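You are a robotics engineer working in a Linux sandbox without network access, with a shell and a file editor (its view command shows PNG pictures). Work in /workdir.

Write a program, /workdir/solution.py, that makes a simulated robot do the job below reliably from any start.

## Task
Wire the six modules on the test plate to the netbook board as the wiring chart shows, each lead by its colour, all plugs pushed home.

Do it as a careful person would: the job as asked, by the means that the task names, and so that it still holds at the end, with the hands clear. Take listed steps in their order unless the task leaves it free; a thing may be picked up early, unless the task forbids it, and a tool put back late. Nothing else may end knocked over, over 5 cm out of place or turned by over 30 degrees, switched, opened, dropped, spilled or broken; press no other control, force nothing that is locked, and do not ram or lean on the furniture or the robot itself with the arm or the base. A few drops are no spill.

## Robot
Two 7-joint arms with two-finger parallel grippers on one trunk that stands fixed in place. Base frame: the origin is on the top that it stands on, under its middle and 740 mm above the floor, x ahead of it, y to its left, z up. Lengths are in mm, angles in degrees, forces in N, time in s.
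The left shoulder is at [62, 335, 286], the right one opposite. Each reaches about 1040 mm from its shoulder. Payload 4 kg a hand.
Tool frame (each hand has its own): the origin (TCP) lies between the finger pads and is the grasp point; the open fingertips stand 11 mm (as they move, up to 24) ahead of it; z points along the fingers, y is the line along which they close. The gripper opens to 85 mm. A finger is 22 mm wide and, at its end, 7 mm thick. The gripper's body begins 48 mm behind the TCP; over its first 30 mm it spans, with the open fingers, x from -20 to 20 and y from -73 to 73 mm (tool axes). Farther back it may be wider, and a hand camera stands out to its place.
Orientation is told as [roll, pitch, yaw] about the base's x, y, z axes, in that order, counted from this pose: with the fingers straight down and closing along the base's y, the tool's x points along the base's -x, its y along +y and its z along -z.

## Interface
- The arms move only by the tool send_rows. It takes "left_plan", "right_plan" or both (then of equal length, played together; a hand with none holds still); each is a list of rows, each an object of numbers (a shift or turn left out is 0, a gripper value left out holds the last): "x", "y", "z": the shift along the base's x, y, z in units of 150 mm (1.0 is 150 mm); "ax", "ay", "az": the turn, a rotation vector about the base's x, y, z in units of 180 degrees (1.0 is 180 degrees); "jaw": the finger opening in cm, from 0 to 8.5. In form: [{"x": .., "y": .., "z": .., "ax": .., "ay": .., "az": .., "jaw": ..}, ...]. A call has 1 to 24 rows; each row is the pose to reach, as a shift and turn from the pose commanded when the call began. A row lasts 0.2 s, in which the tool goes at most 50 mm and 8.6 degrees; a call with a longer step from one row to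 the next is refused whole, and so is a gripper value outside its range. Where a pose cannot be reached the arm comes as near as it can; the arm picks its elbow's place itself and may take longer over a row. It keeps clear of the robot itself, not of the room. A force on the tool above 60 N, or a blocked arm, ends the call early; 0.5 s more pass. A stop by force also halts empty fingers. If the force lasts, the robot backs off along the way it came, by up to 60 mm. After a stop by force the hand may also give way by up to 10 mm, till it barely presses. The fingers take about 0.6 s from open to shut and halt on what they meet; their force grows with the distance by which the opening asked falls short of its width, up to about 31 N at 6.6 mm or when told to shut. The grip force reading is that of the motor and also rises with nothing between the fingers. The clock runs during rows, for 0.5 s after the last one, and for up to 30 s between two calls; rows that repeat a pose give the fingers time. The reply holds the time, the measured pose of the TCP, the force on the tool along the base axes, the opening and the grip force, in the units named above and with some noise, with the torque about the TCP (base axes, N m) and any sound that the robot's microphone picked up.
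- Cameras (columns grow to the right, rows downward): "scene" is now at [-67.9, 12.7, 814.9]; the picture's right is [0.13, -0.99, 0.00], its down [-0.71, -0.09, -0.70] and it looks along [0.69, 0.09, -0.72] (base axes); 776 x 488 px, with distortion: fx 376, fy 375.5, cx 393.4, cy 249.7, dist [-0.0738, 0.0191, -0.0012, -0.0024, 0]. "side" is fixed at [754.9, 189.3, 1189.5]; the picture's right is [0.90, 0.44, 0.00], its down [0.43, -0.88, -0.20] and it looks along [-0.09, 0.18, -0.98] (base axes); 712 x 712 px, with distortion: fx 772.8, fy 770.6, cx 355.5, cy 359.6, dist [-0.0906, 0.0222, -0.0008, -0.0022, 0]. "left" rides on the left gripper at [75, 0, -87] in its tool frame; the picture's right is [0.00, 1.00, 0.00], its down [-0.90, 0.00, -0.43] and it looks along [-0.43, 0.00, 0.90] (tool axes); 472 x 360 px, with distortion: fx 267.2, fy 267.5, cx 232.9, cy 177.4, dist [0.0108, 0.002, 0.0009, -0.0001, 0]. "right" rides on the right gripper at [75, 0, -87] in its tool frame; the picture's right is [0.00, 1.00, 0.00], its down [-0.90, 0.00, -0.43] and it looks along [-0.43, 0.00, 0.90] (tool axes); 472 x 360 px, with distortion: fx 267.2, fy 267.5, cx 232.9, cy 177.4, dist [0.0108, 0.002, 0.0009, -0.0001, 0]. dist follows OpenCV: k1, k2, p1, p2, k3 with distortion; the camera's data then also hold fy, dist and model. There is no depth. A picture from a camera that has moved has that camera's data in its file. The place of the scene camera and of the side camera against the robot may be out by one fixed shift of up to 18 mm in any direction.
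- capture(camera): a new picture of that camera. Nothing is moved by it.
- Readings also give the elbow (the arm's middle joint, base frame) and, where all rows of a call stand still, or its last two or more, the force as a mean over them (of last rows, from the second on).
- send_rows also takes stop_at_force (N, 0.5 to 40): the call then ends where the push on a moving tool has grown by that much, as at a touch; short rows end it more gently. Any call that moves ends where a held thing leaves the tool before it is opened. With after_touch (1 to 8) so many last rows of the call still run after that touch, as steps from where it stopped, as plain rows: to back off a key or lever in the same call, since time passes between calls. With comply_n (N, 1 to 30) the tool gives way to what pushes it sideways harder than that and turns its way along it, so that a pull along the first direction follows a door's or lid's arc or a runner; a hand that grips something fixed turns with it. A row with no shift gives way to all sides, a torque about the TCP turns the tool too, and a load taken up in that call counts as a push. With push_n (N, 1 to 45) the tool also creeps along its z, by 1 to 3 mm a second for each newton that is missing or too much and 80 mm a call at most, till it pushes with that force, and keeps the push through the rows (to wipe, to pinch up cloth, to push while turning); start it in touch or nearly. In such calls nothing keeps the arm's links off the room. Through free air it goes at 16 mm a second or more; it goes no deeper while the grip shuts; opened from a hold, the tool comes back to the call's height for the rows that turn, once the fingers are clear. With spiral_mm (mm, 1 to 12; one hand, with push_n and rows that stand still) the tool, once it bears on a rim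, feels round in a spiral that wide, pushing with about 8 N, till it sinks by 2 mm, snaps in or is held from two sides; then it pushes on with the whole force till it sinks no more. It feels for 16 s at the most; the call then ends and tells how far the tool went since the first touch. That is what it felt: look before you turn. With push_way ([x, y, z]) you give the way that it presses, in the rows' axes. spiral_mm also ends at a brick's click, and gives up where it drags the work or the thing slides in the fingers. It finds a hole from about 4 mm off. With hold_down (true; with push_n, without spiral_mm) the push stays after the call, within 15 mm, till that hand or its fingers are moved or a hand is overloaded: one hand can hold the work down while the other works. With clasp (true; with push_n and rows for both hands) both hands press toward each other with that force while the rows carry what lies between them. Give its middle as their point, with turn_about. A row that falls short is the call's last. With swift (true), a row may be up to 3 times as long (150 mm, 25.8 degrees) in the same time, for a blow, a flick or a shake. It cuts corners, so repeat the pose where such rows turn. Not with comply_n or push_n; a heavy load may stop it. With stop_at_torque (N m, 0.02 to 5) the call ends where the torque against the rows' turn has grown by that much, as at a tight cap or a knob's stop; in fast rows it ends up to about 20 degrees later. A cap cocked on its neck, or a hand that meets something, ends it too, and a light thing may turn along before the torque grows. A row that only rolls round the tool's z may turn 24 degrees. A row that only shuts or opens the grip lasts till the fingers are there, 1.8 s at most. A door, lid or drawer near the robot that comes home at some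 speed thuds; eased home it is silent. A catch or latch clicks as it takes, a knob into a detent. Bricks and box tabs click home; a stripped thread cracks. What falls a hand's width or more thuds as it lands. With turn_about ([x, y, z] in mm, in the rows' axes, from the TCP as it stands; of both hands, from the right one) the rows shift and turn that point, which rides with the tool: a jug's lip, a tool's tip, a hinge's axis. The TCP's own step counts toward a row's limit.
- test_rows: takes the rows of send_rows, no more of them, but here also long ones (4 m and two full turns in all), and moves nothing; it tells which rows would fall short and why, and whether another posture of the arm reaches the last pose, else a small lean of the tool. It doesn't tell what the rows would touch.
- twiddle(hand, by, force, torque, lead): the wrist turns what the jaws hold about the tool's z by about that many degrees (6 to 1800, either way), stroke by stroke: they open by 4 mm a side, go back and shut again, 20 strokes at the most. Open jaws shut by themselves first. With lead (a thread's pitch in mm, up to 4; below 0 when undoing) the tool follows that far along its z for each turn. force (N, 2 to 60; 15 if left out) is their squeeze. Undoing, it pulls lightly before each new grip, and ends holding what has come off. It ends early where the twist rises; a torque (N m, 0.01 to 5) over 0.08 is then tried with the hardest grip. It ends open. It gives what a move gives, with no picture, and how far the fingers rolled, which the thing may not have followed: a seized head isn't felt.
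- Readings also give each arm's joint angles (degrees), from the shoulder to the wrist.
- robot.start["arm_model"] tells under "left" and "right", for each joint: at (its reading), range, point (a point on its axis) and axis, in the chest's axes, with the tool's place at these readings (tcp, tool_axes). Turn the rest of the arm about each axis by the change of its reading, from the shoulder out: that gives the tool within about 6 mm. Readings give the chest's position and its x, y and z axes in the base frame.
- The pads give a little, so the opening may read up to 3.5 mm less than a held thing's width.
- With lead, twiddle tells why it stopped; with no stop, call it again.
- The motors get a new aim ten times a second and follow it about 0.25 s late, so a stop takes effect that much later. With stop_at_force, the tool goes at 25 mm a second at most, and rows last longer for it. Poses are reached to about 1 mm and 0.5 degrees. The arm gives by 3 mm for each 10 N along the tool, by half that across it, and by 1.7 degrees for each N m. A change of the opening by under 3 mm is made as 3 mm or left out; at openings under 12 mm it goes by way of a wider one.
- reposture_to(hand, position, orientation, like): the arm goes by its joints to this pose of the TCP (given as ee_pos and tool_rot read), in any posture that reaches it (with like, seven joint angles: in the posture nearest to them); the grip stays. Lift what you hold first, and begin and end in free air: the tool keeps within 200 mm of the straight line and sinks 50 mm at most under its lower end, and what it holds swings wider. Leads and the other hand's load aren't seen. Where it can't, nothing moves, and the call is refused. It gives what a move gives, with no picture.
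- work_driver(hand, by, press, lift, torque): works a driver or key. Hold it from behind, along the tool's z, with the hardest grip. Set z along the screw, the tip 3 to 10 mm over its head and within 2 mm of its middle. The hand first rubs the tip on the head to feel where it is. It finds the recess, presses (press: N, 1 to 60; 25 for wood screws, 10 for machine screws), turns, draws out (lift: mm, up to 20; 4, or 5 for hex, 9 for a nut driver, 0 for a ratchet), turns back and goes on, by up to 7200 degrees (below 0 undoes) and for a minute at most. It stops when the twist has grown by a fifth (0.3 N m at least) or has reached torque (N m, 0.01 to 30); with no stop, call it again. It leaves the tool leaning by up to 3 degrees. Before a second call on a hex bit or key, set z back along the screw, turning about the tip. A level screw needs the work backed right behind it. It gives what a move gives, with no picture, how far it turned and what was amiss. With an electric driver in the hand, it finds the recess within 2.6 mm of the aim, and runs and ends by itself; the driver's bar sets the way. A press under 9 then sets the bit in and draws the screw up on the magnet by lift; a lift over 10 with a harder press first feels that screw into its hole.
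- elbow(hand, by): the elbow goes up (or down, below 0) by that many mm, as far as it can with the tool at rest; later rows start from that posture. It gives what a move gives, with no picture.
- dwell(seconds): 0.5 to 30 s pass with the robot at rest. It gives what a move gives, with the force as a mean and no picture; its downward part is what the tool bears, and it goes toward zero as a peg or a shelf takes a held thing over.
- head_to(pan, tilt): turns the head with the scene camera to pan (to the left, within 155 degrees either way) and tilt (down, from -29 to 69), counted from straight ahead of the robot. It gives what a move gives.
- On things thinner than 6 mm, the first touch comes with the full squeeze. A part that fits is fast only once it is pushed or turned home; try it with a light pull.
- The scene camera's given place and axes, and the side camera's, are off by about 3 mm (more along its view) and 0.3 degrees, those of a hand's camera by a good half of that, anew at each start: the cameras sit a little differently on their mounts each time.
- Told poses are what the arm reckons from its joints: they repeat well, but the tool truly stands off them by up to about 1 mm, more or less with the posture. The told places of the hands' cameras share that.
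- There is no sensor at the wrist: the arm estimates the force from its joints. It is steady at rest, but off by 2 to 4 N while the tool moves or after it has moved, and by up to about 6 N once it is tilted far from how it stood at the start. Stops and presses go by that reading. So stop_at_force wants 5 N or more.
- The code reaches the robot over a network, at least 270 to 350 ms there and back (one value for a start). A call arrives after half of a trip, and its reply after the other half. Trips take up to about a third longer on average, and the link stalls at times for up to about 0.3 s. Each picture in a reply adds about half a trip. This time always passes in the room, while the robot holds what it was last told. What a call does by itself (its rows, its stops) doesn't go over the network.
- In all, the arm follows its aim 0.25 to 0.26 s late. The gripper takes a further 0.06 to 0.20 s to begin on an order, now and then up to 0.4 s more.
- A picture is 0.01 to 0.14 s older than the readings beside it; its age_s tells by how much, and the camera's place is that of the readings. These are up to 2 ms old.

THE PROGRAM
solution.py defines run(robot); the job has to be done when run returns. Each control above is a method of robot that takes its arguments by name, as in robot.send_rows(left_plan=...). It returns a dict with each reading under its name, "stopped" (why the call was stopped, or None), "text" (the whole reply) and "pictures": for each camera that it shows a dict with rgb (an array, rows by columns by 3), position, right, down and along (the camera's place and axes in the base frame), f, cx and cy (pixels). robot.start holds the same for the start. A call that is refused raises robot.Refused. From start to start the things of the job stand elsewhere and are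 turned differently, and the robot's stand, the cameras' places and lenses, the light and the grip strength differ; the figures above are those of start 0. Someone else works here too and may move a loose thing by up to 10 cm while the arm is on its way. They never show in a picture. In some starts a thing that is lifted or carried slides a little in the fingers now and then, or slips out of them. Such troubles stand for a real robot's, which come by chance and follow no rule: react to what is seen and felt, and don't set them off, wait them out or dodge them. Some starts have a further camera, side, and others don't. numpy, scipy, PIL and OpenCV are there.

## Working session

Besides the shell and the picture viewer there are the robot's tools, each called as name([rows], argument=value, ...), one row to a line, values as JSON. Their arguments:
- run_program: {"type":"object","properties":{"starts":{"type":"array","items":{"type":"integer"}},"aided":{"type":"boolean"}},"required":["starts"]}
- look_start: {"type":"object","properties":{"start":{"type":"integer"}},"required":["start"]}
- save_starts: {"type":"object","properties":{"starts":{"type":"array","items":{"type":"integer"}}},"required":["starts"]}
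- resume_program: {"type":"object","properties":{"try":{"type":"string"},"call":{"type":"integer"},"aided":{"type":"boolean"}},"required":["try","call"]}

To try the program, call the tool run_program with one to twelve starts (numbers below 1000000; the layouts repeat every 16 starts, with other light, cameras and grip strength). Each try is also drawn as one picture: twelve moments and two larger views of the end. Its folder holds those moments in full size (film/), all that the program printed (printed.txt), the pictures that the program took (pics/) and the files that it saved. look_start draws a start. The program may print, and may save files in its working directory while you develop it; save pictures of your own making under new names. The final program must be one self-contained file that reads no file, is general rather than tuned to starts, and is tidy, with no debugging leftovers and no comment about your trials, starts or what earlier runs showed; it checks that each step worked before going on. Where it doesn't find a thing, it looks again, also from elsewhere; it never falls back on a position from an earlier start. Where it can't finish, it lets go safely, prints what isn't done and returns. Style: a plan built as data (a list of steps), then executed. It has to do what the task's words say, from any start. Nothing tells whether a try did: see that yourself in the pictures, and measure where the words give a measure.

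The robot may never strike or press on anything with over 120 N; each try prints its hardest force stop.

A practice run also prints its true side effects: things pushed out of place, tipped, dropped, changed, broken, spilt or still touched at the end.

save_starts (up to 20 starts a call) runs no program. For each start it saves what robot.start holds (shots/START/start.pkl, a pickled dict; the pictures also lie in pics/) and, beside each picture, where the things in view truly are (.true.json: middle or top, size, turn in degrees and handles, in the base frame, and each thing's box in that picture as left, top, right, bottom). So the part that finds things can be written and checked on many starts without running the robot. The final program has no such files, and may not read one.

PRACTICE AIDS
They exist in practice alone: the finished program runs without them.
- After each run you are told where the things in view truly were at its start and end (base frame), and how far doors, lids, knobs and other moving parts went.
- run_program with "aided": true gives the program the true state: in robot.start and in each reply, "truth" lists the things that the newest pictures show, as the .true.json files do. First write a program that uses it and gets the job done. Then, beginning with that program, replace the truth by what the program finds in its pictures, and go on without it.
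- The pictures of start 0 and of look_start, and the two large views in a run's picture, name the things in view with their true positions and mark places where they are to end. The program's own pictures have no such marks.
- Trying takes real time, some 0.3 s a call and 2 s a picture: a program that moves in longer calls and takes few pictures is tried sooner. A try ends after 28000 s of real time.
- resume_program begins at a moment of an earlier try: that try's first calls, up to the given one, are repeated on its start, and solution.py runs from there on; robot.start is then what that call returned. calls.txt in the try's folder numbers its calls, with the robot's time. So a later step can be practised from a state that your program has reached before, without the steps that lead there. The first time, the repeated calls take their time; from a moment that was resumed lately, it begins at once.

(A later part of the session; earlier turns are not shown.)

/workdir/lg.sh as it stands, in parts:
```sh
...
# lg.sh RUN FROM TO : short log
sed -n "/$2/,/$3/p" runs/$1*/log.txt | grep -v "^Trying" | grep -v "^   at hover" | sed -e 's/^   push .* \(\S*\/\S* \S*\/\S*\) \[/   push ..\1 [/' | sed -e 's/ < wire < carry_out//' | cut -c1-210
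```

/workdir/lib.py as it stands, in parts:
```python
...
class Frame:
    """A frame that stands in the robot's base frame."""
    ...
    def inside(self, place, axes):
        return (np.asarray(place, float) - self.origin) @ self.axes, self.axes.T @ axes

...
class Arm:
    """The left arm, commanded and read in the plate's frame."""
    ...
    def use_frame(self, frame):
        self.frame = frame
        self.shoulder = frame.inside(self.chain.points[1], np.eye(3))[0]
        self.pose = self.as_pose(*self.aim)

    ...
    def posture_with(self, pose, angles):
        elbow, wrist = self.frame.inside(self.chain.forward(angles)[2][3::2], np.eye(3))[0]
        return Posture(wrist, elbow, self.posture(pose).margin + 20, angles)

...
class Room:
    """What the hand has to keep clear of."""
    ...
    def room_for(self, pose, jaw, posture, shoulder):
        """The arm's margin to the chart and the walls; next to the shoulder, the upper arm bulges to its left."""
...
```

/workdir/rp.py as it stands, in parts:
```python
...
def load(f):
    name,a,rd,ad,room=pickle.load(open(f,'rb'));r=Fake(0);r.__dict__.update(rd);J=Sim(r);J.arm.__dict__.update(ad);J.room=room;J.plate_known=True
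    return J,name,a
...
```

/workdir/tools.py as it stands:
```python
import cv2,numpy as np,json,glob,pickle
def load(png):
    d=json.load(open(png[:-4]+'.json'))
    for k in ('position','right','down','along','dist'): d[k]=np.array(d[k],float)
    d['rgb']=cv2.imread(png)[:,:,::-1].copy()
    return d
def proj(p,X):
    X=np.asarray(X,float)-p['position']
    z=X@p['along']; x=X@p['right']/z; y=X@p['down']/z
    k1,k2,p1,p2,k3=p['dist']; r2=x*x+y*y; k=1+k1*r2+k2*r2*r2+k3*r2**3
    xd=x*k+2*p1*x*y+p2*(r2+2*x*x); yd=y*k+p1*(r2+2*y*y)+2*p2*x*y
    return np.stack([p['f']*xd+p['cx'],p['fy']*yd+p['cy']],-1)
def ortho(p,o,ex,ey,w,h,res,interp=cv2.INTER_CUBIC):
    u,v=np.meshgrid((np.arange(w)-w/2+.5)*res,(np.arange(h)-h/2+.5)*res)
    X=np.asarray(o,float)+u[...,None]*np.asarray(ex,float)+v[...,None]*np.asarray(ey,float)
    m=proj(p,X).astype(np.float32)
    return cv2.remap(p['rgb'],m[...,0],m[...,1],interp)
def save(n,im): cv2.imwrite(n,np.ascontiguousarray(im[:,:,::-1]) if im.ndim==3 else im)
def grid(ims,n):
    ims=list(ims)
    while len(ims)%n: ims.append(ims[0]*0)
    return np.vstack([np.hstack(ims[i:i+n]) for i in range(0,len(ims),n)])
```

```bash
cd /workdir && for f in runs/037_*/log.txt; do grep -B1 -A1 -E "^Trying.*(leant|fell short|stopped in|found no way)" $f | grep -v "^Trying\|^--" | sed "s/^/${f:14:3} /;s/ < wire < carry_out//" | cut -c1-260; done | head -90
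```

```text
401 t=798.1 [102.2  14.9  52.2] h270 l58 e[0. 0. 0.] f[-5.  1. 32.] g17.2 q567[-83  66 -38] sw8  the left forearm leant on something, up to 5 N
401 TROUBLE 798.1 halt < go < go < push < find_hole < insert [102.  15.  52.] 270 58 gap 17.2
401 t=2832.8 [88.8 85.2 74. ] h315 l32 e[0. 0. 0.] f[-1. -2.  2.] g10.4 q567[-89  25 -75] sw13 stopped in row 5 (left hand): the held thing left the tool; the commanded pose is now the measured one heard: pop stopped in row 5 (left hand): the held thing left t
401 TROUBLE 2832.8 halt < go < go < unplug < lay_anew < second_end [89. 85. 74.] 315 32 gap 10.4
403 t=1574.3 [48.8 33.8 93.1] h270 l32 e[0. 0. 0.] f[-2. -1.  2.] g17.3 q567[-142  -40   42] sw-54  the left upper arm leant on something, up to 37 N hardest press of base, trunk or arm so far: 36 N
403 TROUBLE 1574.3 halt < go < go < seat_first < first_end < fe [49. 34. 93.] 270 32 gap 17.3
403 t=1588.7 [ 18.7  27.  142. ] h304 l38 e[ 0.3 -0.9  0.5] f[-0.  0. -1.] g17.3 q567[-142   -2   -5] sw-21  hardest press of base, trunk or arm so far: 51 N stops so far: 1
403 TROUBLE 1590.6 _answer < call < reposture < tidy < tidy < steer [ 18.  28. 142.] 304 38 gap 17.3
405    aside Pose(place=array([325.98378213, 251.90773284,  26.6439937 ]), heading=210, lean=-52)
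405 TROUBLE 259.4 halt < go < go < lay_aside < seat_first < first_end [328. 248.  42.] 210 -52 gap 16.7
405 t=2952.4 [-240.8   84.5  196.1] h197 l-40 e[0. 0. 0.] f[-3. -2. -1.] g85.3 q567[ 118 -118 -175] sw158  left hand out of reach, approached as far as the arm can: row 7 (row 7: joint 6, 7 at its end (1 is at the shoulder); short by 9.0 mm and 8.0 degrees)
405 TROUBLE 2952.4 halt < go < go < steer < steer < move [-241.   84.  196.] 197 -40 gap 85.3
406 t=602.7 [178.2 150.  186.6] h119 l-55 e[0. 0. 0.] f[-2. -5.  1.] g17.2 q567[-66  33 120] sw-18 stopped in row 13 (left hand): the arm was blocked (upper arm on something outside); the commanded pose is now the measured one the left upper arm leant on somet
406 TROUBLE 602.7 halt < go < go < lay_aside < lay_anew < second_end [178. 150. 187.] 119 -55 gap 17.2
407 t=941.6 [172.5 160.  199.5] h119 l-52 e[0. 0. 0.] f[-2. -8.  5.] g17.2 q567[-58  34 110] sw-18 stopped in row 11 (left hand): the arm was blocked (upper arm on something outside); the commanded pose is now the measured one the left upper arm leant on somet
407 TROUBLE 941.6 halt < go < go < lay_aside < lay_anew < second_end [172. 160. 199.] 119 -52 gap 17.2
407 t=2262.7 [241.2  74.1 189.1] h134 l-56 e[0. 0. 0.] f[-0.  1. -2.] g85.2 q567[-57   0 104] sw-38 stopped in row 5 (left hand): the arm was blocked (upper arm on something outside); the commanded pose is now the measured one the left upper arm leant on somet
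407 TROUBLE 2262.7 halt < go < go < steer < steer < move [241.  74. 189.] 134 -56 gap 85.2
407 t=2303.1 [207.9  70.8 199.4] h135 l-54 e[0. 0. 0.] f[-5. -8.  8.] g85.2 q567[-55  -6  99] sw-38 stopped in row 5 (left hand): the arm was blocked (upper arm on something outside); the commanded pose is now the measured one the left upper arm leant on somet
407 TROUBLE 2303.1 halt < go < go < steer < steer < move [208.  71. 199.] 135 -54 gap 85.2
407 t=2429.1 [ 58.7  34.6 353.6] h183 l-23 e[0. 0. 0.] f[-2. -2.  2.] g85.2 q567[  91 -115 -175] sw122  left hand out of reach, approached as far as the arm can: row 1 (row 1: joint 7 at its end (1 is at the shoulder); short by 20.0 mm and 8.0 degrees) hardest
407 TROUBLE 2429.1 halt < go < go < steer < steer < move [ 59.  35. 354.] 183 -23 gap 85.2
407 t=2478.3 [ 51.6  37.3 364.5] h183 l-22 e[0. 0. 0.] f[-0. -3.  2.] g85.2 q567[  92 -116 -175] sw122  left hand out of reach, approached as far as the arm can: row 1 (row 1: joint 7 at its end (1 is at the shoulder); short by 22.0 mm and 7.0 degrees) hardest
407 TROUBLE 2478.3 halt < go < go < steer < steer < move [ 52.  37. 365.] 183 -22 gap 85.2
407 t=2516.8 [ 44.9  40.7 377. ] h184 l-22 e[0. 0. 0.] f[-0. -3.  2.] g85.2 q567[  93 -117 -175] sw122  left hand out of reach, approached as far as the arm can: row 1 (row 1: joint 6, 7 at its end (1 is at the shoulder); short by 21.0 mm and 7.0 degrees) hard
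407 TROUBLE 2516.8 halt < go < go < steer < steer < move [ 45.  41. 377.] 184 -22 gap 85.2
407 t=2816.6 [280.2 174.7 153.2] h120 l-58 e[0. 0. 0.] f[-3. -2.  2.] g11.2 q567[-72  48 118] sw-7  the left forearm leant on something, up to 23 N hardest press of base, trunk or arm so far: 89 N stops so far: 7
407 TROUBLE 2816.6 halt < go < go < lay_aside < lay_anew < second_end [280. 175. 153.] 120 -58 gap 11.2
407 t=4903.8 [-233.2  115.9   58.8] h237 l-58 e[0. 0. 0.] f[ 1. -0.  4.] g10.8 q567[   7   62 -135] sw34 stopped in row 3 (left hand): the held thing left the tool; the commanded pose is now the measured one hardest press of base, trunk or arm so far: 89 N sto
407 TROUBLE 4903.8 halt < go < go < first_end < fe < wire [-233.  116.   59.] 237 -58 gap 10.8
407 t=5001.0 [-238.4  105.9   55.6] h233 l-58 e[0. 0. 0.] f[ 0. -3.  2.] g10.3 q567[  16   62 -143] sw26 stopped in row 3 (left hand): the held thing left the tool; the commanded pose is now the measured one hardest press of base, trunk or arm so far: 89 N sto
407 TROUBLE 5001.0 halt < go < go < first_end < fe < wire [-238.  106.   56.] 233 -58 gap 10.3
407 t=8041.1 [ 77.5 116.8 320.4] h259 l15 e[0. 0. 0.] f[ 1. -1.  1.] g10.8 q567[-22  88 -91] sw7 stopped in row 5 (left hand): the held thing left the tool; the commanded pose is now the measured one hardest press of base, trunk or arm so far: 89 N stops so fa
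407 TROUBLE 8041.1 halt < go < go < steer < steer < move [ 77. 117. 320.] 259 15 gap 10.8
408 t=514.4 [-33.7 -57.4 111.1] h90 l38 e[0. 0. 0.] f[ 3. -1. -1.] g26.9 q567[  0 118  44] sw20  left hand out of reach, approached as far as the arm can: row 5 (row 5: joint 6 at its end (1 is at the shoulder); short by 5.0 mm and 0.0 degrees)
408 TROUBLE 514.4 halt < go < go < insert < ins < second_end [-34. -57. 111.] 90 38 gap 26.9
408    lay anew
408 TROUBLE 1923.2 halt < go < go < settle < unplug < lay_anew [114.  90.  66.] 225 32 gap 23.4
408 t=3752.6 [ 41.3 179.4  37.9] h180 l-25 e[0. 0. 0.] f[-1. -0.  2.] g1.8 q567[  98   31 -111] sw-23 stopped in row 13 (left hand): the force on the tool passed its limit at 60 N (the readings are from after the stop); the commanded pose is now the measured o
408 TROUBLE 3752.6 halt < go < go < lay_aside < seat_first < first_end [ 41. 179.  38.] 180 -25 gap 1.8
409 t=1199.3 [213.9 138.2  60.1] h71 l-39 e[0. 0. 0.] f[ 2. -1. -2.] g0.0 q567[133 -93 -69] sw7 stopped in row 3 (left hand): the held thing left the tool; the commanded pose is now the measured one stopped in row 3 (left hand): the held thing left the tool; t
409 TROUBLE 1199.3 halt < go < go < first_end < fe < wire [214. 138.  60.] 71 -39 gap 0.0
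410 t=595.4 [ 32.9  -5.7 246.7] h104 l-19 e[0. 0. 0.] f[ -9.  -6. -15.] g9.4 q567[-42  71  68] sw23 stopped in row 14 (left hand): the arm was blocked; the commanded pose is now the measured one stops so far: 2 stopped in row 14 (left hand): the arm was blocke
410 TROUBLE 595.4 halt < go < go < steer < steer < move [ 33.  -6. 247.] 104 -19 gap 9.4
410 t=1084.8 [-73.8 -96.6  57.3] h181 l-52 e[0. 0. 0.] f[-4. -6. 34.] g35.5 q567[-122  -26   46] sw29  stops so far: 2
410 TROUBLE 1084.8 halt < go < go < grasp < first_end < fe [-74. -97.  57.] 181 -52 gap 35.5
410 t=3526.5 [131.2 135.6 227.6] h147 l-49 e[0. 0. 0.] f[ -5. -15.  11.] g11.3 q567[-63 -14  90] sw-30 stopped in row 9 (left hand): the arm was blocked (upper arm on something outside); the commanded pose is now the measured one the left upper arm leant on so
410 TROUBLE 3526.5 halt < go < go < lay_aside < lay_anew < second_end [131. 136. 228.] 147 -49 gap 11.3
412    aside Pose(place=array([325.55273367, 251.65886689,  25.2465914 ]), heading=210, lean=-58)
412 TROUBLE 210.2 halt < go < go < lay_aside < seat_first < first_end [326. 247.  36.] 210 -58 gap 16.8
412    caught? 7.5
412 TROUBLE 1902.4 halt < go < go < bring_over < bo < second_end [284. -65.  43.] 183 -47 gap 10.8
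```

```bash
cd /workdir && grep -l "held thing left" runs/0[23]*/log.txt | tr '\n' ' '; echo; grep -h "held thing left" runs/03[0-6]*/log.txt | cut -c1-150; echo; grep -B7 -A3 "^t=4903.8\|^t=8041.1" runs/037_start407/log.txt | cut -c1-220; for r in 030 032 035; do for f in runs/${r}_*/log.txt; do echo -n "${f:14:3}:$(grep -c '^TROUBLE' $f) "; done; echo; done
```

```text
runs/030_start104/log.txt runs/032_start221/log.txt runs/032_start223/log.txt runs/035_start298/log.txt runs/037_start400/log.txt runs/037_start401/log.txt runs/037_start403/log.txt runs/037_start407/log.txt runs/037_start409/log.txt 
t=1030.3 [ 16.8  26.2 223.6] h268 l3 e[0. 0. 0.] f[-2.  1. -3.] g17.2 q567[ -34   80 -101] sw33 stopped in row 6 (left hand): the held thing left the 
plug the other end of the white lead in: stopped in row 6 (left hand): the held thing left the tool; the commanded pose is now the measured one
t=189.7 [ -48.2 -161.8   76.1] h221 l-46 e[0. 0. 0.] f[-5. -1.  0.] g0.0 q567[   2   85 -106] sw40 stopped in row 4 (left hand): the held thing left t
Trying to wire the orange lead: stopped in row 4 (left hand): the held thing left the tool; the commanded pose is now the measured one
t=778.8 [214.  -76.8  26.9] h13 l26 e[0. 0. 0.] f[-4.  0.  3.] g29.6 q567[ -4  56 125] sw23 stopped in row 2 (left hand): the held thing left the tool
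t=1094.4 [-118.6    4.3   59.5] h-15 l32 e[0. 0. 0.] f[-2. -2.  1.] g10.8 q567[ 13  -5 119] sw23 stopped in row 4 (left hand): the held thing left the
Trying to wire the green lead: stopped in row 4 (left hand): the held thing left the tool; the commanded pose is now the measured one
t=1154.5 [-117.2    0.3  267. ] h-13 l-3 e[0. 0. 0.] f[ 1.  0. -0.] g10.4 q567[ -5  78 150] sw3 stopped in row 6 (left hand): the held thing left the 

t=4893.4 [-224.6  127.2   27.5] h237 l-58 e[0.5 0.4 0.3] f[-1. -1.  3.] g25.2 q567[   6   58 -135] sw36  hardest press of base, trunk or arm so far: 89 N stops so far: 7
t=4894.9 [-224.4  127.2   24.7] h237 l-58 e[0.7 0.4 1.5] f[ 0. -1.  9.] g25.2 q567[   6   58 -135] sw36  hardest press of base, trunk or arm so far: 89 N stops so far: 7
t=4896.4 [-224.8  127.3   24.5] h237 l-58 e[0.9 0.9 2.1] f[ 2. -0. 10.] g24.8 q567[   6   58 -135] sw36  hardest press of base, trunk or arm so far: 89 N stops so far: 7
t=4897.8 [-224.7  127.2   24.2] h237 l-58 e[1.3 1.3 2.6] f[ 1. -0. 12.] g25.2 q567[   6   58 -135] sw36  hardest press of base, trunk or arm so far: 89 N stops so far: 7
t=4899.5 [-225.4  127.2   24.2] h237 l-59 e[1.  1.8 3.4] f[ 3.  1. 12.] g25.2 q567[   6   58 -135] sw36  hardest press of base, trunk or arm so far: 89 N stops so far: 7
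t=4901.8 [-227.3  128.3   24.4] h237 l-59 e[-0.9  2.8  3.6] f[-3.  3. 11.] g11.2 q567[   6   59 -135] sw36  hardest press of base, trunk or arm so far: 89 N stops so far: 7
   at picked 4901.8 gap 11.2
t=4903.8 [-233.2  115.9   58.8] h237 l-58 e[0. 0. 0.] f[ 1. -0.  4.] g10.8 q567[   7   62 -135] sw34 stopped in row 3 (left hand): the held thing left the tool; the commanded pose is now the measured one hardest press of
Trying to wire the red lead: stopped in row 3 (left hand): the held thing left the tool; the commanded pose is now the measured one
TROUBLE 4903.8 halt < go < go < first_end < fe < wire [-233.  116.   59.] 237 -58 gap 10.8
t=4905.0 [-233.2  115.9   58.9] h237 l-58 e[0.1 0.1 0.1] f[1. 0. 3.] g10.8 q567[   7   62 -135] sw34  hardest press of base, trunk or arm so far: 89 N stops so far: 7
--
t=8027.4 [219.6 125.7  24.6] h296 l0 e[-0.2  0.5 -0.1] f[ 0. -4.  1.] g25.6 q567[ -24   76 -127] sw21  hardest press of base, trunk or arm so far: 89 N stops so far: 7
t=8028.9 [219.4 124.7  25.6] h296 l0 e[-0.3 -0.2  0.4] f[ 0. -2.  0.] g25.6 q567[ -24   76 -128] sw21  hardest press of base, trunk or arm so far: 89 N stops so far: 7
t=8031.4 [219.5 124.7  25.6] h296 l0 e[-0.2 -0.1  0.4] f[-0. -3.  1.] g11.2 q567[ -24   76 -128] sw21  hardest press of base, trunk or arm so far: 89 N stops so far: 7
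   at picked 8031.4 gap 11.2
t=8033.8 [226.5 111.6  74.9] h297 l0 e[ 0.1  0.1 -0.3] f[-1. -1.  1.] g10.8 q567[ -23   86 -131] sw21  hardest press of base, trunk or arm so far: 89 N stops so far: 7
    None
   aside Pose(place=array([138.5, 180. ,  27.2]), heading=180, lean=0)
t=8041.1 [ 77.5 116.8 320.4] h259 l15 e[0. 0. 0.] f[ 1. -1.  1.] g10.8 q567[-22  88 -91] sw7 stopped in row 5 (left hand): the held thing left the tool; the commanded pose is now the measured one hardest press of base, t
Trying to wire the red lead: stopped in row 5 (left hand): the held thing left the tool; the commanded pose is now the measured one
TROUBLE 8041.1 halt < go < go < steer < steer < move [ 77. 117. 320.] 259 15 gap 10.8
t=8042.4 [ 77.6 117.  320.2] h259 l14 e[ 0.1  0.2 -0.2] f[ 1. -1.  1.] g10.8 q567[-22  89 -91] sw7  hardest press of base, trunk or arm so far: 89 N stops so far: 7
100:2 103:2 104:18 105:0 106:15 107:0 108:0 109:3 110:0 96/:1 98/:0 99/:0 
212:0 213:0 214:1 215:0 216:0 217:0 218:1 219:0 220:8 221:35 222:1 223:24 
298:24 299:3 300:0 301:0 302:0 303:0 304:0 305:0 306:13 307:0 308:0 309:0 
```

```bash
cd /workdir && ls runs/037_start400/pics | head -8; ls runs/037_start400/pics | wc -l; du -sh runs; df -h /workdir | tail -1; cat at.py off.py; sed -n '/wire the white/,/wire the green/p' runs/037_start400/log.txt | head -40 | cut -c1-170
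```

```text
000_left.json
000_left.png
000_right.json
000_right.png
000_scene.json
000_scene.png
000_side.json
000_side.png
578
2.3G	runs
/dev/vda        252G  4.1G   78G   6% /
import sys
from tools import *
# at.py cols scale RUN:t0:t1 ... -> v/a.png (pictures taken between robot times)
def pics(run,t0,t1):
    d=glob.glob(f'runs/{run}*')[0];ts=[float(l.split()[1]) for l in open(d+'/calls.txt') if 'capture' in l]
    fs=sorted(glob.glob(d+'/pics/*.png'),key=lambda f:int(f.split('/')[-1].split('_')[0]));fs=[f for f in fs if '/000_' not in f]
    return [(t,f) for t,f in zip(ts,fs) if t0<=t<=t1]
if __name__=='__main__':
    n,sc=int(sys.argv[1]),float(sys.argv[2]);ims=[]
    for a in sys.argv[3:]:
        run,t0,t1=a.split(':')
        for t,f in pics(run,float(t0),float(t1)):
            im=cv2.resize(cv2.imread(f),(int(472*sc),int(360*sc)),interpolation=cv2.INTER_AREA if sc<1 else cv2.INTER_CUBIC)
            cv2.putText(im,f"{run.split('start')[-1]} t{t:.0f} #{f.split('/')[-1][:-9]}",(4,14),0,.5,(255,0,255),2);ims.append(im)
    cv2.imwrite('v/a.png',grid(ims,n));print(len(ims))
# offline loader: views of a run in that run's frame
import glob,json,re,cv2,numpy as np
from lib import *
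np.set_printoptions(suppress=True)
def run_frame(run):
    l=[x for x in open(f'runs/{run}/log.txt') if x.startswith('FRAME')][0]
    v=[float(x) for x in re.findall(r'-?\d+\.?\d*',l)]
    return Frame(v[:3],Rotation.from_euler('xyz',v[3:6],degrees=True).as_matrix()),np.array(v[6:12])
def view(run,i,fr=None):
    f=f'runs/{run}/pics/{i:03d}_left';d=json.load(open(f+'.json'));d['rgb']=cv2.imread(f+'.png')[...,::-1]
    return View(d,*(fr or run_frame(run)))
== wire the white lead 594.9
   fit white [ 248.2 -142.8    6. ] [-98.8  -5.    2.2] 0.069
   grip skew 20 slant 32
   at picked 635.7 gap 16.8
   NOTE picked [ 0.9 -0.2  1.3] tilt 90 yaw 11
    Lay(entry=Entry(socket='CAMERA', heading=90), trail=125, overshoot=30)
INJECT drop at [ 61.  51. 328.] 112 -6 646.9
t=649.1 [ 61.1  51.2 327.8] h113 l-6 e[ 0.2  0.  -0.3] f[0. 0. 1.] g26.9 q567[-24  89  50] sw22  heard: thud, thud
Trying to wire the white lead: the plug is not in the fingers
TROUBLE 651.1 check_hold < seat_first < first_end < fe < wire < carry_out [ 61.  51. 328.] 112 -6 gap 0.0
Trying to wire the white lead: the plug is not where it was seen
TROUBLE 692.3 measure < first_end < fe < wire < carry_out [-143.  133.  112.] 308 0 gap 85.0
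   fit white [-163.2   39.2    6.4] [-85.5  11.4   3.4] 0.357
Trying to wire the white lead: what was seen is not shaped like a plug
TROUBLE 742.2 measure < first_end < fe < wire < carry_out [-229.   24.  112.] 52 0 gap 85.0
Trying to wire the white lead: the plug is not where it was seen
TROUBLE 787.3 measure < first_end < fe < wire < carry_out [-130.   79.  112.] 319 0 gap 85.0
Trying to wire the white lead: the plug is not where it was seen
TROUBLE 837.2 measure < first_end < fe < wire < carry_out [-165.  194.   96.] 75 25 gap 85.0
Trying to wire the white lead: the plug is not where it was seen
TROUBLE 890.8 measure < first_end < fe < wire < carry_out [-194.  232.  112.] 68 0 gap 85.0
   fit white [-166.8   34.6   29.1] [ 93.4 -24.1   7.7] 0.531
Trying to wire the white lead: what was seen is not shaped like a plug
TROUBLE 950.4 measure < first_end < fe < wire < carry_out [-217.    9.  112.] 54 0 gap 85.0
   fit white [-160.8  -36.5    7.7] [-80.9  -3.8  82.6] 0.706
Trying to wire the white lead: what was seen is not shaped like a plug
TROUBLE 1007.8 measure < first_end < fe < wire < carry_out [-167.  -22.  146.] 72 -25 gap 85.0
== wire the green lead 1020.0
== wire the white lead 2038.3
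Trying to wire the white lead: the plug is not where it was seen
TROUBLE 2084.0 measure < first_end < fe < wire < carry_out [-138.  109.  104.] 306 0 gap 85.0
Trying to wire the white lead: the plug is not where it was seen
TROUBLE 2122.1 measure < first_end < fe < wire < carry_out [-141.  135.  112.] 302 0 gap 85.0
   fit white [-158.5   49.4   12.1] [ 71.5  -5.5 114. ] 0.788
Trying to wire the white lead: what was seen is not shaped like a plug
TROUBLE 2173.7 measure < first_end < fe < wire < carry_out [-203.   56.  146.] 46 -25 gap 85.0
   fit white [-157.6   47.9    9.7] [ 77.4 -12.6  16. ] 0.841
Trying to wire the white lead: what was seen is not shaped like a plug
TROUBLE 2228.5 measure < first_end < fe < wire < carry_out [-167.   44.  146.] 44 -25 gap 85.0
   fit white [-112.1 -109.4    6.7] [179.4   0.3  86.7] 0.545
```

```bash
cd /workdir && python3 at.py 3 1 037_start400:651:745 037_start415:1074:1130; cat runs/037_start400/pics/$(ls runs/037_start400/pics | grep left.json | sed -n 20p) | head -c 600
```

```text
15
{"position": [843.8, 412.9, 137.6], "right": [0.1854, -0.9826, -0.0053], "down": [-0.8803, -0.1638, -0.4453], "along": [0.4367, 0.0872, -0.8954], "f": 267.2, "cx": 232.9, "cy": 177.4, "fy": 267.5, "dist": [0.0108, 0.002, 0.0009, -0.0001, 0], "model": "radial", "age_s": 0.049}
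```

View /workdir/v/a.png

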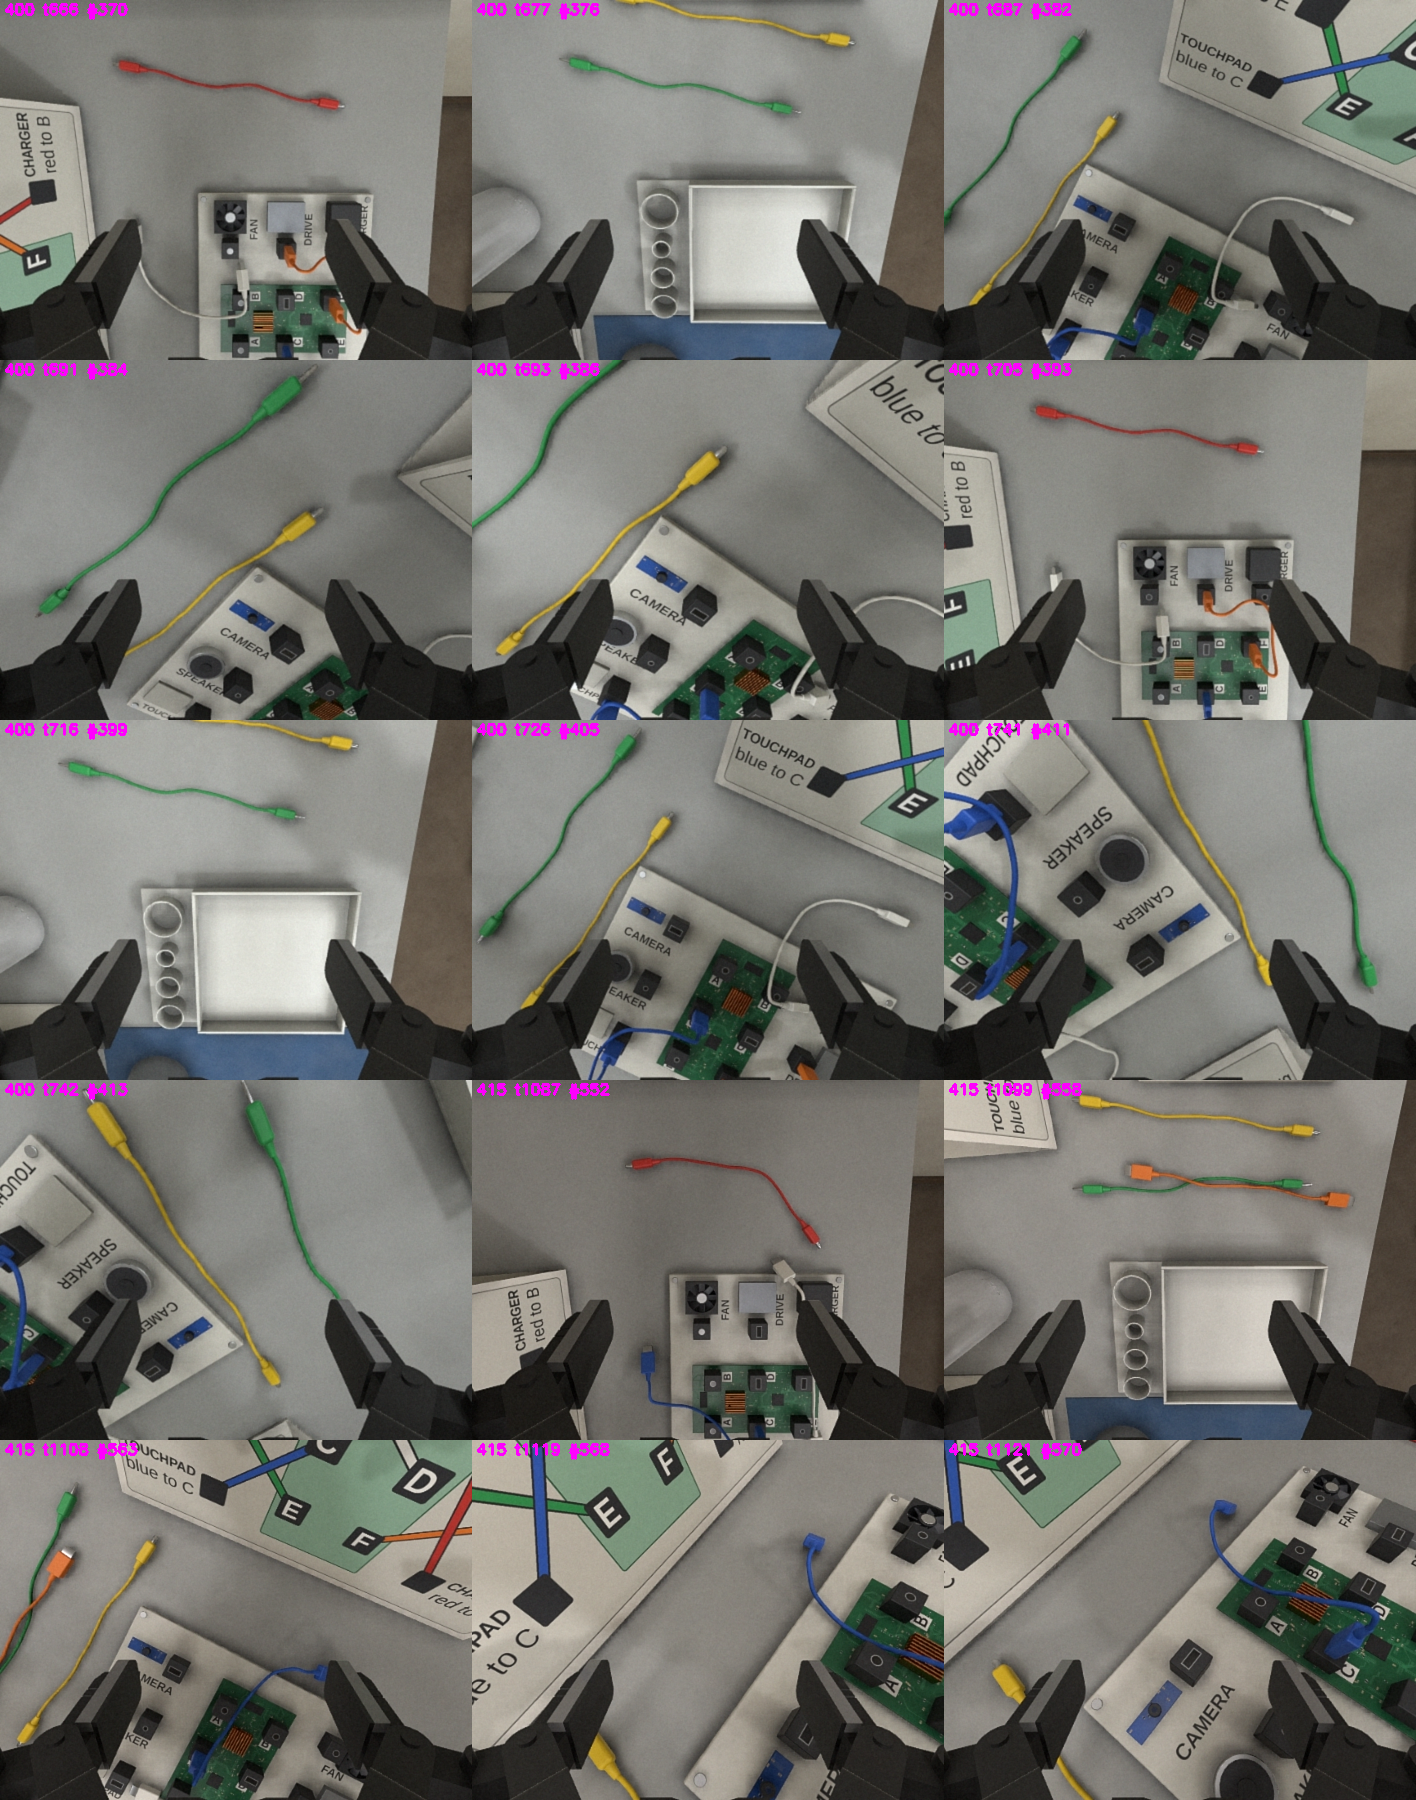

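```bash
cd /workdir && cat > tr.py <<'E'
import sys,pickle,glob,numpy as np
from lib import *
np.set_printoptions(suppress=True)
for a in sys.argv[1:]:
    r,t=a.split(':');d=pickle.load(open(glob.glob(f'runs/{r}*/trouble_{t}.pkl')[0],'rb'));rp=d['reply'];fr=Frame(*d['frame'])
    print(a,np.round(d['pose'][0]),np.round(d['pose'][1:]),'f',(np.array(rp['left_wrist_force'])@fr.axes).round(),'m',rp['left_moment'],'q',np.round(rp['left_joint angles']),'elbow',fr.inside(rp['left_elbow'],np.eye(3))[0].round(),'chart',d['room']['chart'].round(),'seated',d['room']['seated'])
    print('    ',[l[:150] for l in rp['text'].split('\n') if not l.startswith(('left_','right_','clock','chest','head ','left joints','right joints'))])
E
python3 tr.py 037_start405:259 037_start412:210 037_start412:1902 037_start401:798 037_start408:1923 037_start407:2817 037_start408:3753 037_start410:595 037_start410:1085; sed -n '/wire the red/,$p' runs/037_start412/log.txt | head -40 | cut -c1-180
```

```text
037_start405:259 [328. 248.  42.] [210. -52.] f [-10.  -5.  19.] m [0.33, -0.24, 0.1] q [ -1.  74.  50.  71.  -1.  16. -68.] elbow [-148.   75.  394.] chart [-35. 203.  -3.] seated set()
     []
037_start412:210 [326. 247.  36.] [210. -58.] f [-9. -5. 16.] m [-0.25, 0.04, 0.08] q [  5.  81.  59.  74.  -7.  12. -70.] elbow [-170.   40.  345.] chart [103. 244.  14.] seated set()
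     []
037_start412:1902 [284. -65.  43.] [183. -47.] f [-8.  3. 20.] m [-0.49, 0.05, -0.16] q [  9.  74.  37.  53.   3.  26. -58.] elbow [-199.   31.  398.] chart [103. 244.  14.] seated {'TOUCHPAD', 'C', 'SPEAKER', 'F', 'CAMERA', 'CHARGER', 'DRIVE', 'D'}
     []
037_start401:798 [102.  15.  52.] [270.  58.] f [-5.  1. 32.] m [-0.53, -0.17, -0.04] q [-31.  63.  10.  83. -83.  66. -38.] elbow [-77. 270. 475.] chart [-15. 212.   1.] seated {'CAMERA', 'TOUCHPAD', 'C', 'D'}
     ['the left forearm leant on something, up to 5 N']
037_start408:1923 [114.  90.  66.] [225.  32.] f [-1. 10. 15.] m [-0.25, 0.5, -0.38] q [-28.  70.  17.  39. -41.  94. -48.] elbow [-64. 242. 427.] chart [-80. 235.  11.] seated {'C', 'SPEAKER', 'F', 'CAMERA', 'B', 'D', 'FAN', 'CHARGER', 'DRIVE', 'TOUCHPAD', 'E'}
     []
037_start407:2817 [280. 175. 153.] [120. -58.] f [-3. -2.  2.] m [0.37, 0.26, 0.34] q [-53.  57.  -7.  73. -72.  48. 118.] elbow [-96. 409. 515.] chart [ 22. 252.  12.] seated {'SPEAKER', 'E'}
     ['the left forearm leant on something, up to 23 N', 'hardest press of base, trunk or arm so far: 89 N', 'stops so far: 7']
037_start408:3753 [ 41. 179.  38.] [180. -25.] f [-1. -0.  2.] m [0.19, 0.32, 0.2] q [ 135.  -45.  147.  118.   98.   31. -111.] elbow [-147.  336.  584.] chart [-80. 235.  11.] seated {'C', 'SPEAKER', 'F', 'CAMERA', 'B', 'D', 'CHARGER', 'DRIVE', 'TOUCHPAD', 'E'}
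     ['stops so far: 1, the hardest at 60 N', 'stopped in row 13 (left hand): the force on the tool passed its limit at 60 N (the readings are from after the stop); the commanded pose is now the me']
037_start410:595 [ 33.  -6. 247.] [104. -19.] f [ -9.  -6. -15.] m [-0.27, -0.22, 0.4] q [  4.  37.  38.  74. -42.  71.  68.] elbow [-271.  164.  619.] chart [-72. 198.  -1.] seated set()
     ['stops so far: 2', 'stopped in row 14 (left hand): the arm was blocked; the commanded pose is now the measured one']
037_start410:1085 [-74. -97.  57.] [181. -52.] f [-4. -6. 34.] m [0.31, 1.2, 0.53] q [  52.   59.   36.  102. -122.  -26.   46.] elbow [-482.   -7.  498.] chart [-72. 198.  -1.] seated set()
     ['stops so far: 2']
== wire the red lead 1616.5
   fit red [ 329.3 -130.6    6.9] [-91.4  -0.6   6. ] 0.067
   grip skew 30 slant 32
   at picked 1682.5 gap 11.2
    Lay(entry=Entry(socket='CHARGER', heading=0), trail=5, overshoot=30)
   at hover 1724.9 gap 10.8
   push -3.5/0 -0.8/2 0.3/3 2.0/4 3.0/6 3.7/9 4.1/11 6.3/10 8.6/12 [-0.  2. 12.] [ 99.8 -72.8] True True
   fit red [298.7 -60.    5.6] [3.6 0.3 1.6] 0.063
   laid r 199.0 skew 0 slant 44 Entry(socket='B', heading=225)
   at picked 1782.3 gap 10.8
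INJECT pivot -12
   at hover 1803.9 gap 10.8
   push -3.4/-1 -0.6/-1 1.3/-1 1.4/1 1.4/6 1.5/8 1.5/13 1.7/15 [-1.  0. 15.] [32.7 58.2] False False
   push 2.0/10 1.9/13 2.0/16 [-1.  0. 16.] [33.2 58.7] False False
   push 2.3/6 2.3/10 2.4/14 2.9/17 [-1.  1. 17.] [34.7 56.2] False False
   push 2.6/10 2.6/14 2.6/16 [-1.  2. 16.] [33.9 59.2] False False
   push 3.1/8 3.2/11 3.2/14 3.2/19 [-1.  2. 19.] [31.9 54. ] False False
   push 5.2/16 7.5/18 12.2/13 16.8/11 19.3/11 22.3/10 22.5/12 23.5/17 23.9/19 26.6/18 [ 0.  1. 18.] [45.4 71.8] True False
   caught? 7.5
Trying to wire the red lead: the arm fell short
TROUBLE 1902.4 halt < go < go < bring_over < bo < second_end [284. -65.  43.] 183 -47 gap 10.8
   lay anew
Trying to wire the red lead: the plug is not in the fingers
TROUBLE 1945.4 check_hold < close_on < unplug < lay_anew < second_end < se [ 88. -85.  59.] 45 32 gap 15.6
   lay anew
Trying to wire the red lead: the plug is not in the fingers
TROUBLE 1992.2 check_hold < close_on < unplug < lay_anew < second_end < se [ 87. -85.  59.] 45 32 gap 15.6
   lay anew
Trying to wire the red lead: the plug is not in the fingers
TROUBLE 2039.5 check_hold < close_on < unplug < lay_anew < second_end < se [ 87. -84.  59.] 45 32 gap 15.6
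   lay anew
Trying to wire the red lead: the plug is not in the fingers
TROUBLE 2084.7 check_hold < close_on < unplug < lay_anew < second_end < se [ 87. -84.  59.] 45 32 gap 15.6
   lay anew
Trying to wire the red lead: the plug is not in the fingers
TROUBLE 2129.9 check_hold < close_on < unplug < lay_anew < second_end < se [ 88. -84.  59.] 45 32 gap 15.6
   lay anew
Trying to wire the red lead: the plug is not in the fingers
TROUBLE 2172.5 check_hold < close_on < unplug < lay_anew < second_end < se [ 88. -84.  59.] 45 32 gap 15.6
   lay anew
```

```bash
cd /workdir && python3 at.py 3 1 037_start412:1790:1990
```

```text
5
```

```bash
cd /workdir && for f in runs/037_*/log.txt; do grep -B12 -E "^Trying.*(not go home)" $f | grep -E "fit |grip skew|laid r|NOTE|push|caught|INJECT|^Trying" | sed -e 's/^   push .* \(\S*\/\S* \S*\/\S* \S*\/\S* \S*\/\S*\) \[/   push ..\1 [/' | sed "s/^/${f:14:3} /" | cut -c1-150; done | head -70
cat > w14.py <<'E'
import sys,pickle,glob,numpy as np
from lib import *
np.set_printoptions(suppress=True)
class R: pass
for f in sorted(glob.glob('runs/03[57]*/trouble_*.pkl')):
    d=pickle.load(open(f,'rb'));rp=d['reply']
    if d['room']['chart'] is None: continue
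    r=R();r.start=dict(rp,arm_model=d['model'],**{'chest position':d['chest']});a=Arm(r);a.use_frame(Frame(*d['frame']));room=Room();room.__dict__.update(d['room'])
    g=room.room_for(a.pose,int(a.gap),a.posture_with(a.pose,a.angles),a.shoulder)
    if 'leant' in rp['text'] or g<3: print(f[5:],round(g),[l[9:50] for l in rp['text'].split('\n') if l.startswith('the left')])
E
python3 w14.py
```

```text
406    push ..8.1/33 8.6/35 9.0/37 9.9/40 [-1.  0. 40.] [100.9 -72.5] True False
406 Trying to wire the red lead: the plug does not go home
407    push ..4.8/27 4.8/31 4.8/36 4.9/39 [ 0.  0. 39.] [-100.   -72.5] True False
407 Trying to wire the blue lead: the plug does not go home
408    fit blue [136.9 179.7  12.1] [ 1.8  7.9 91.7] 0.054
408    grip skew -10 slant 32
408    NOTE picked [2.5 0.3 0. ] tilt 75 yaw -188
408    NOTE hover [ 2.6 -0.  -0.3] tilt 13 yaw -180
408    push ..5.5/30 5.5/33 5.5/37 5.5/40 [-1.  0. 40.] [-99.1 -71.8] True False
408    caught? 0.2
408    push ..4.4/28 4.4/32 4.4/35 4.5/40 [-1.  2. 40.] [-100.1  -71.9] True False
408    push ..3.7/28 3.7/31 3.7/36 3.7/39 [ 0.  1. 39.] [-100.1  -72. ] True False
408 Trying to wire the blue lead: the plug does not go home
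409    fit blue [268.6  73.5  12.4] [ 91.5 -11.8 119.3] 0.05
409    grip skew -50 slant 32
409    NOTE picked [ 0.4 -1.9 14.2] tilt 97 yaw 66
409    NOTE hover [ 0.6 -0.9 14.2] tilt 5 yaw -1
409    push ..-12.7/5 -12.7/10 -12.6/13 -12.5/18 [ 0.  1. 18.] [-99.5 -75. ] False False
409    push ..-3.9/29 -3.1/33 -2.3/35 -1.7/39 [ 0.  1. 39.] [-83.2 -72.2] True False
409    caught? 0.8
409    push ..5.0/30 5.0/32 4.6/38 4.8/41 [ 0.  1. 41.] [-98.2 -72.5] True False
409    push ..4.1/25 4.2/30 5.2/34 5.3/39 [-2.  2. 39.] [-98.8 -72.5] True False
409 Trying to wire the blue lead: the plug does not go home
409    fit white [-80.1  24.7  22.3] [-77.   21.3  81. ] 0.165
409    laid r 115.0 skew -20 slant 38 Entry(socket='CAMERA', heading=180)
409    NOTE picked [-3.   0.1 -4. ] tilt 90 yaw -188
409    NOTE hover [-3.3 -0.3 -3.5] tilt 14 yaw 0
409    push ..7.0/6 7.0/12 7.1/16 7.0/21 [-2.  1. 21.] [-99.8  72.3] False False
409    push ..9.8/27 9.8/31 9.9/37 9.7/40 [ 0.  1. 40.] [-99.8  72. ] True False
409    caught? 0.1
409    push ..3.9/26 3.8/31 3.8/35 3.9/41 [-1.  0. 41.] [-100.4   72.3] True False
409    push ..3.5/27 3.6/32 3.7/35 3.7/40 [-1.  1. 40.] [-100.6   72. ] True False
409 Trying to wire the white lead: the plug does not go home
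410    fit blue [-340.4  256.    11.2] [86.1  4.5 88.2] 0.049
410    grip skew 0 slant 32
410    NOTE picked [ 0.7 -0.1  0.7] tilt 84 yaw -97
410    NOTE hover [1.4 0.5 1. ] tilt 5 yaw 0
410    push ..7.6/28 7.6/33 7.7/37 7.8/40 [ 1.  0. 40.] [-100.  -72.] True False
410    caught? 0.1
410    push ..3.7/27 3.8/30 3.8/34 4.0/39 [-1.  2. 39.] [-99.7 -71.8] True False
410    push ..4.7/25 4.8/31 4.7/33 4.7/39 [-1.  2. 39.] [-100.1  -72.1] True False
410 Trying to wire the blue lead: the plug does not go home
415    push -0.4/6 -0.3/11 -0.4/17 [-3.  2. 17.] [-99.8 -74.4] False False
415    push ..3.6/6 4.5/10 6.4/9 8.3/12 [ 0.  0. 12.] [-97.7 -72.2] True True
415    fit blue [  12.  -128.4   13.1] [-127.6   19.8   90.7] 0.122
415    laid r 125.0 skew 20 slant 38 Entry(socket='C', heading=0)
415    NOTE picked [ 0.3 -0.1 -0.4] tilt 70 yaw 73
415    NOTE hover [ 0.8 -0.5 -0.5] tilt 9 yaw 0
415    push ..6.3/23 6.4/29 6.4/33 6.6/39 [-3.  2. 39.] [-32.1  -0.2] True False
415    caught? 0.1
415    push ..3.4/23 3.3/30 3.4/33 3.6/39 [-2.  2. 39.] [-30.4  -0.1] True False
415    push ..4.0/23 3.8/29 3.8/33 3.9/39 [-2.  2. 39.] [-31.3  -0.3] True False
415 Trying to wire the blue lead: the plug does not go home
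037_start401/trouble_798.pkl 1 ['forearm leant on something, up to 5 N']
037_start403/trouble_1574.pkl -17 ['upper arm leant on something, up to 37 N']
037_start406/trouble_603.pkl -8 ['upper arm leant on something, up to 80 N']
037_start407/trouble_2263.pkl -13 ['upper arm leant on something, up to 29 N']
037_start407/trouble_2303.pkl -13 ['upper arm leant on something, up to 47 N']
037_start407/trouble_2817.pkl 15 ['forearm leant on something, up to 23 N']
037_start407/trouble_942.pkl -8 ['upper arm leant on something, up to 73 N']
037_start410/trouble_3526.pkl -12 ['upper arm leant on something, up to 131 N']
```

```bash
cd /workdir && python3 tr.py $(ls runs/037_start407/trouble_2[2-6]??.pkl runs/037_start405/trouble_1[1-4]??.pkl | sed 's/runs\///;s/\/trouble_/:/;s/.pkl//') | grep -v "^  " | sed 's/ f \[.*\] q / q /;s/chart.*//' ; grep -A1 "no clear way" runs/037_start40[57]/log.txt runs/037_start415/log.txt runs/037_start406/log.txt| grep TROUBLE | sed 's/runs.037_start//;s/.log.txt-TROUBLE//;s/< wire.*carry_out//' | cut -c1-150 | head -24; awk '$2>2300 && $2<2440' runs/037_start407/calls.txt | cut -c1-220 | head -30
```

```text
037_start405:1119 [-163.   89.   34.] [315.   0.] q [  28.   42.   43.  119.  -48.   38. -132.] elbow [-352.   84.  595.] 
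037_start405:1169 [-218.   13.  112.] [50.  0.] q [ 23.  29.  17. 110. -12.  42.  85.] elbow [-364.  168.  654.] 
037_start405:1228 [-169.  -23.  146.] [ 72. -25.] q [  3.  27.  13. 111. -46.  44. 106.] elbow [-310.  213.  659.] 
037_start405:1360 [137. -80. 150.] [147. -25.] q [ -1.  48.  12.  68. -11.  39.   2.] elbow [-214.  142.  567.] 
037_start405:1429 [100.  57. 116.] [270.  33.] q [-18.  49.  25.  80. -60.  63. -67.] elbow [-156.  215.  559.] 
037_start407:2229 [252.  34.  75.] [120. -58.] q [ -28.   63.   15.   78. -104.   51.  129.] elbow [-86. 250. 478.] 
037_start407:2263 [241.  74. 189.] [134. -56.] q [-60.  55. -47.  90. -57.  -0. 104.] elbow [-118.  452.  531.] 
037_start407:2303 [208.  71. 199.] [135. -54.] q [-61.  52. -50.  96. -55.  -6.  99.] elbow [-134.  452.  552.] 
037_start407:2334 [ 70.  32. 257.] [187. -23.] q [  26.   80.  128.   79.   91. -106. -175.] elbow [-294.  -35.  352.] 
037_start407:2356 [ 67.  35. 309.] [186. -23.] q [  26.   74.  127.   74.   95. -107. -176.] elbow [-296.  -25.  398.] 
037_start407:2370 [ 65.  34. 321.] [185. -23.] q [  25.   73.  129.   72.   95. -108. -175.] elbow [-293.  -22.  403.] 
037_start407:2394 [ 63.  34. 336.] [184. -23.] q [  22.   75.  136.   70.   88. -115. -175.] elbow [-268.  -14.  393.] 
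037_start407:2429 [ 59.  35. 354.] [183. -23.] q [  22.   72.  134.   68.   91. -115. -175.] elbow [-274.  -11.  413.] 
037_start407:2478 [ 52.  37. 365.] [183. -22.] q [  22.   70.  135.   67.   92. -116. -175.] elbow [-275.   -7.  425.] 
037_start407:2517 [ 45.  41. 377.] [184. -22.] q [  22.   69.  135.   66.   93. -117. -175.] elbow [-277.   -5.  433.] 
037_start407:2682 [ 45.  64. 158.] [214.  38.] q [-29.  62.   0.  43. -29. 101. -48.] elbow [-86. 258. 483.] 
405 2685.4 move < move < travel < view_from < look_near < trailing_end [-48.  72. 120.] 180 32 gap 18.7
405 2696.7 move < move < travel < view_from < look_near < trailing_end [-43.  73. 163.] 182 30 gap 18.7
405 2713.6 move < move < travel < view_from < look_near < trailing_end [-46.  74. 178.] 183 28 gap 18.7
405 2729.4 move < move < travel < view_from < look_near < trailing_end [-47.  76. 188.] 182 28 gap 18.7
405 2746.2 move < move < travel < view_from < look_near < trailing_end [-49.  77. 202.] 183 26 gap 18.7
405 2768.9 move < move < travel < view_from < look_near < trailing_end [-52.  79. 217.] 184 24 gap 18.7
405 2788.2 move < move < travel < view_from < look_near < trailing_end [-53.  79. 225.] 185 22 gap 18.7
405 2805.1 move < move < travel < view_from < look_near < trailing_end [-55.  80. 231.] 186 21 gap 18.7
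405 2816.3 move < move < travel < view_from < inspect < carry_out [-56.  82. 238.] 186 21 gap 18.7
405 2838.8 move < move < travel < view_from < inspect < carry_out [-57.  83. 250.] 186 19 gap 18.7
405 2849.7 move < move < travel < view_from < inspect < carry_out [-58.  85. 255.] 187 19 gap 18.7
405 2865.8 move < move < travel < view_from < look_near < trailing_end [-58.  86. 263.] 186 18 gap 18.7
405 2888.2 move < move < travel < view_from < look_near < trailing_end [-59.  86. 268.] 187 17 gap 18.7
407 2334.0 move < move < travel < recentre < first_end < fe [ 70.  32. 257.] 187 -23 gap 85.2
407 2356.3 move < move < travel < recentre < first_end < fe [ 67.  35. 309.] 186 -23 gap 85.2
407 2370.3 move < move < travel < recentre < first_end < fe [ 65.  34. 321.] 185 -23 gap 85.2
407 2393.5 move < move < travel < recentre < first_end < fe [ 63.  34. 336.] 184 -23 gap 85.2
415 350.5 move < move < travel < grasp < second_end < se [-87. 111. 102.] 155 -25 gap 85.3
415 404.0 move < move < travel < grasp < second_end < se [-77. 141.  86.] 155 -25 gap 85.3
415 3248.4 move < move < travel < grasp < first_end < fe [-123.   83.  112.] 296 0 gap 85.3
406 1005.8 move < move < travel < grasp < first_end < fe [-115.   98.  112.] 305 0 gap 85.2
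406 3429.5 move < move < travel < grasp < first_end < fe [-122.   86.  112.] 295 0 gap 85.2
1049 2300.4 s reposture_to
1050 2303.1 s send_rows
1051 2304.3 s send_rows
1052 2311.8 s reposture_to
1053 2314.1 s reposture_to
1054 2315.9 s reposture_to
1055 2317.8 s reposture_to
1056 2319.6 s reposture_to
1057 2322.8 s send_rows
1058 2324.4 s reposture_to
1059 2325.6 s reposture_to
1060 2326.7 s reposture_to
1061 2329.0 s send_rows
1062 2330.4 s send_rows
1063 2334.0 s send_rows
1064 2340.0 s send_rows
1065 2341.4 s reposture_to
1066 2342.6 s reposture_to
1067 2343.7 s reposture_to
1068 2344.8 s reposture_to
1069 2345.9 s reposture_to
1070 2347.0 s reposture_to
1071 2348.1 s reposture_to
1072 2349.2 s reposture_to
1073 2350.2 s send_rows
1074 2352.2 s send_rows
1075 2356.3 s send_rows
1076 2362.4 s send_rows
1077 2365.9 s send_rows
1078 2370.3 s send_rows
```

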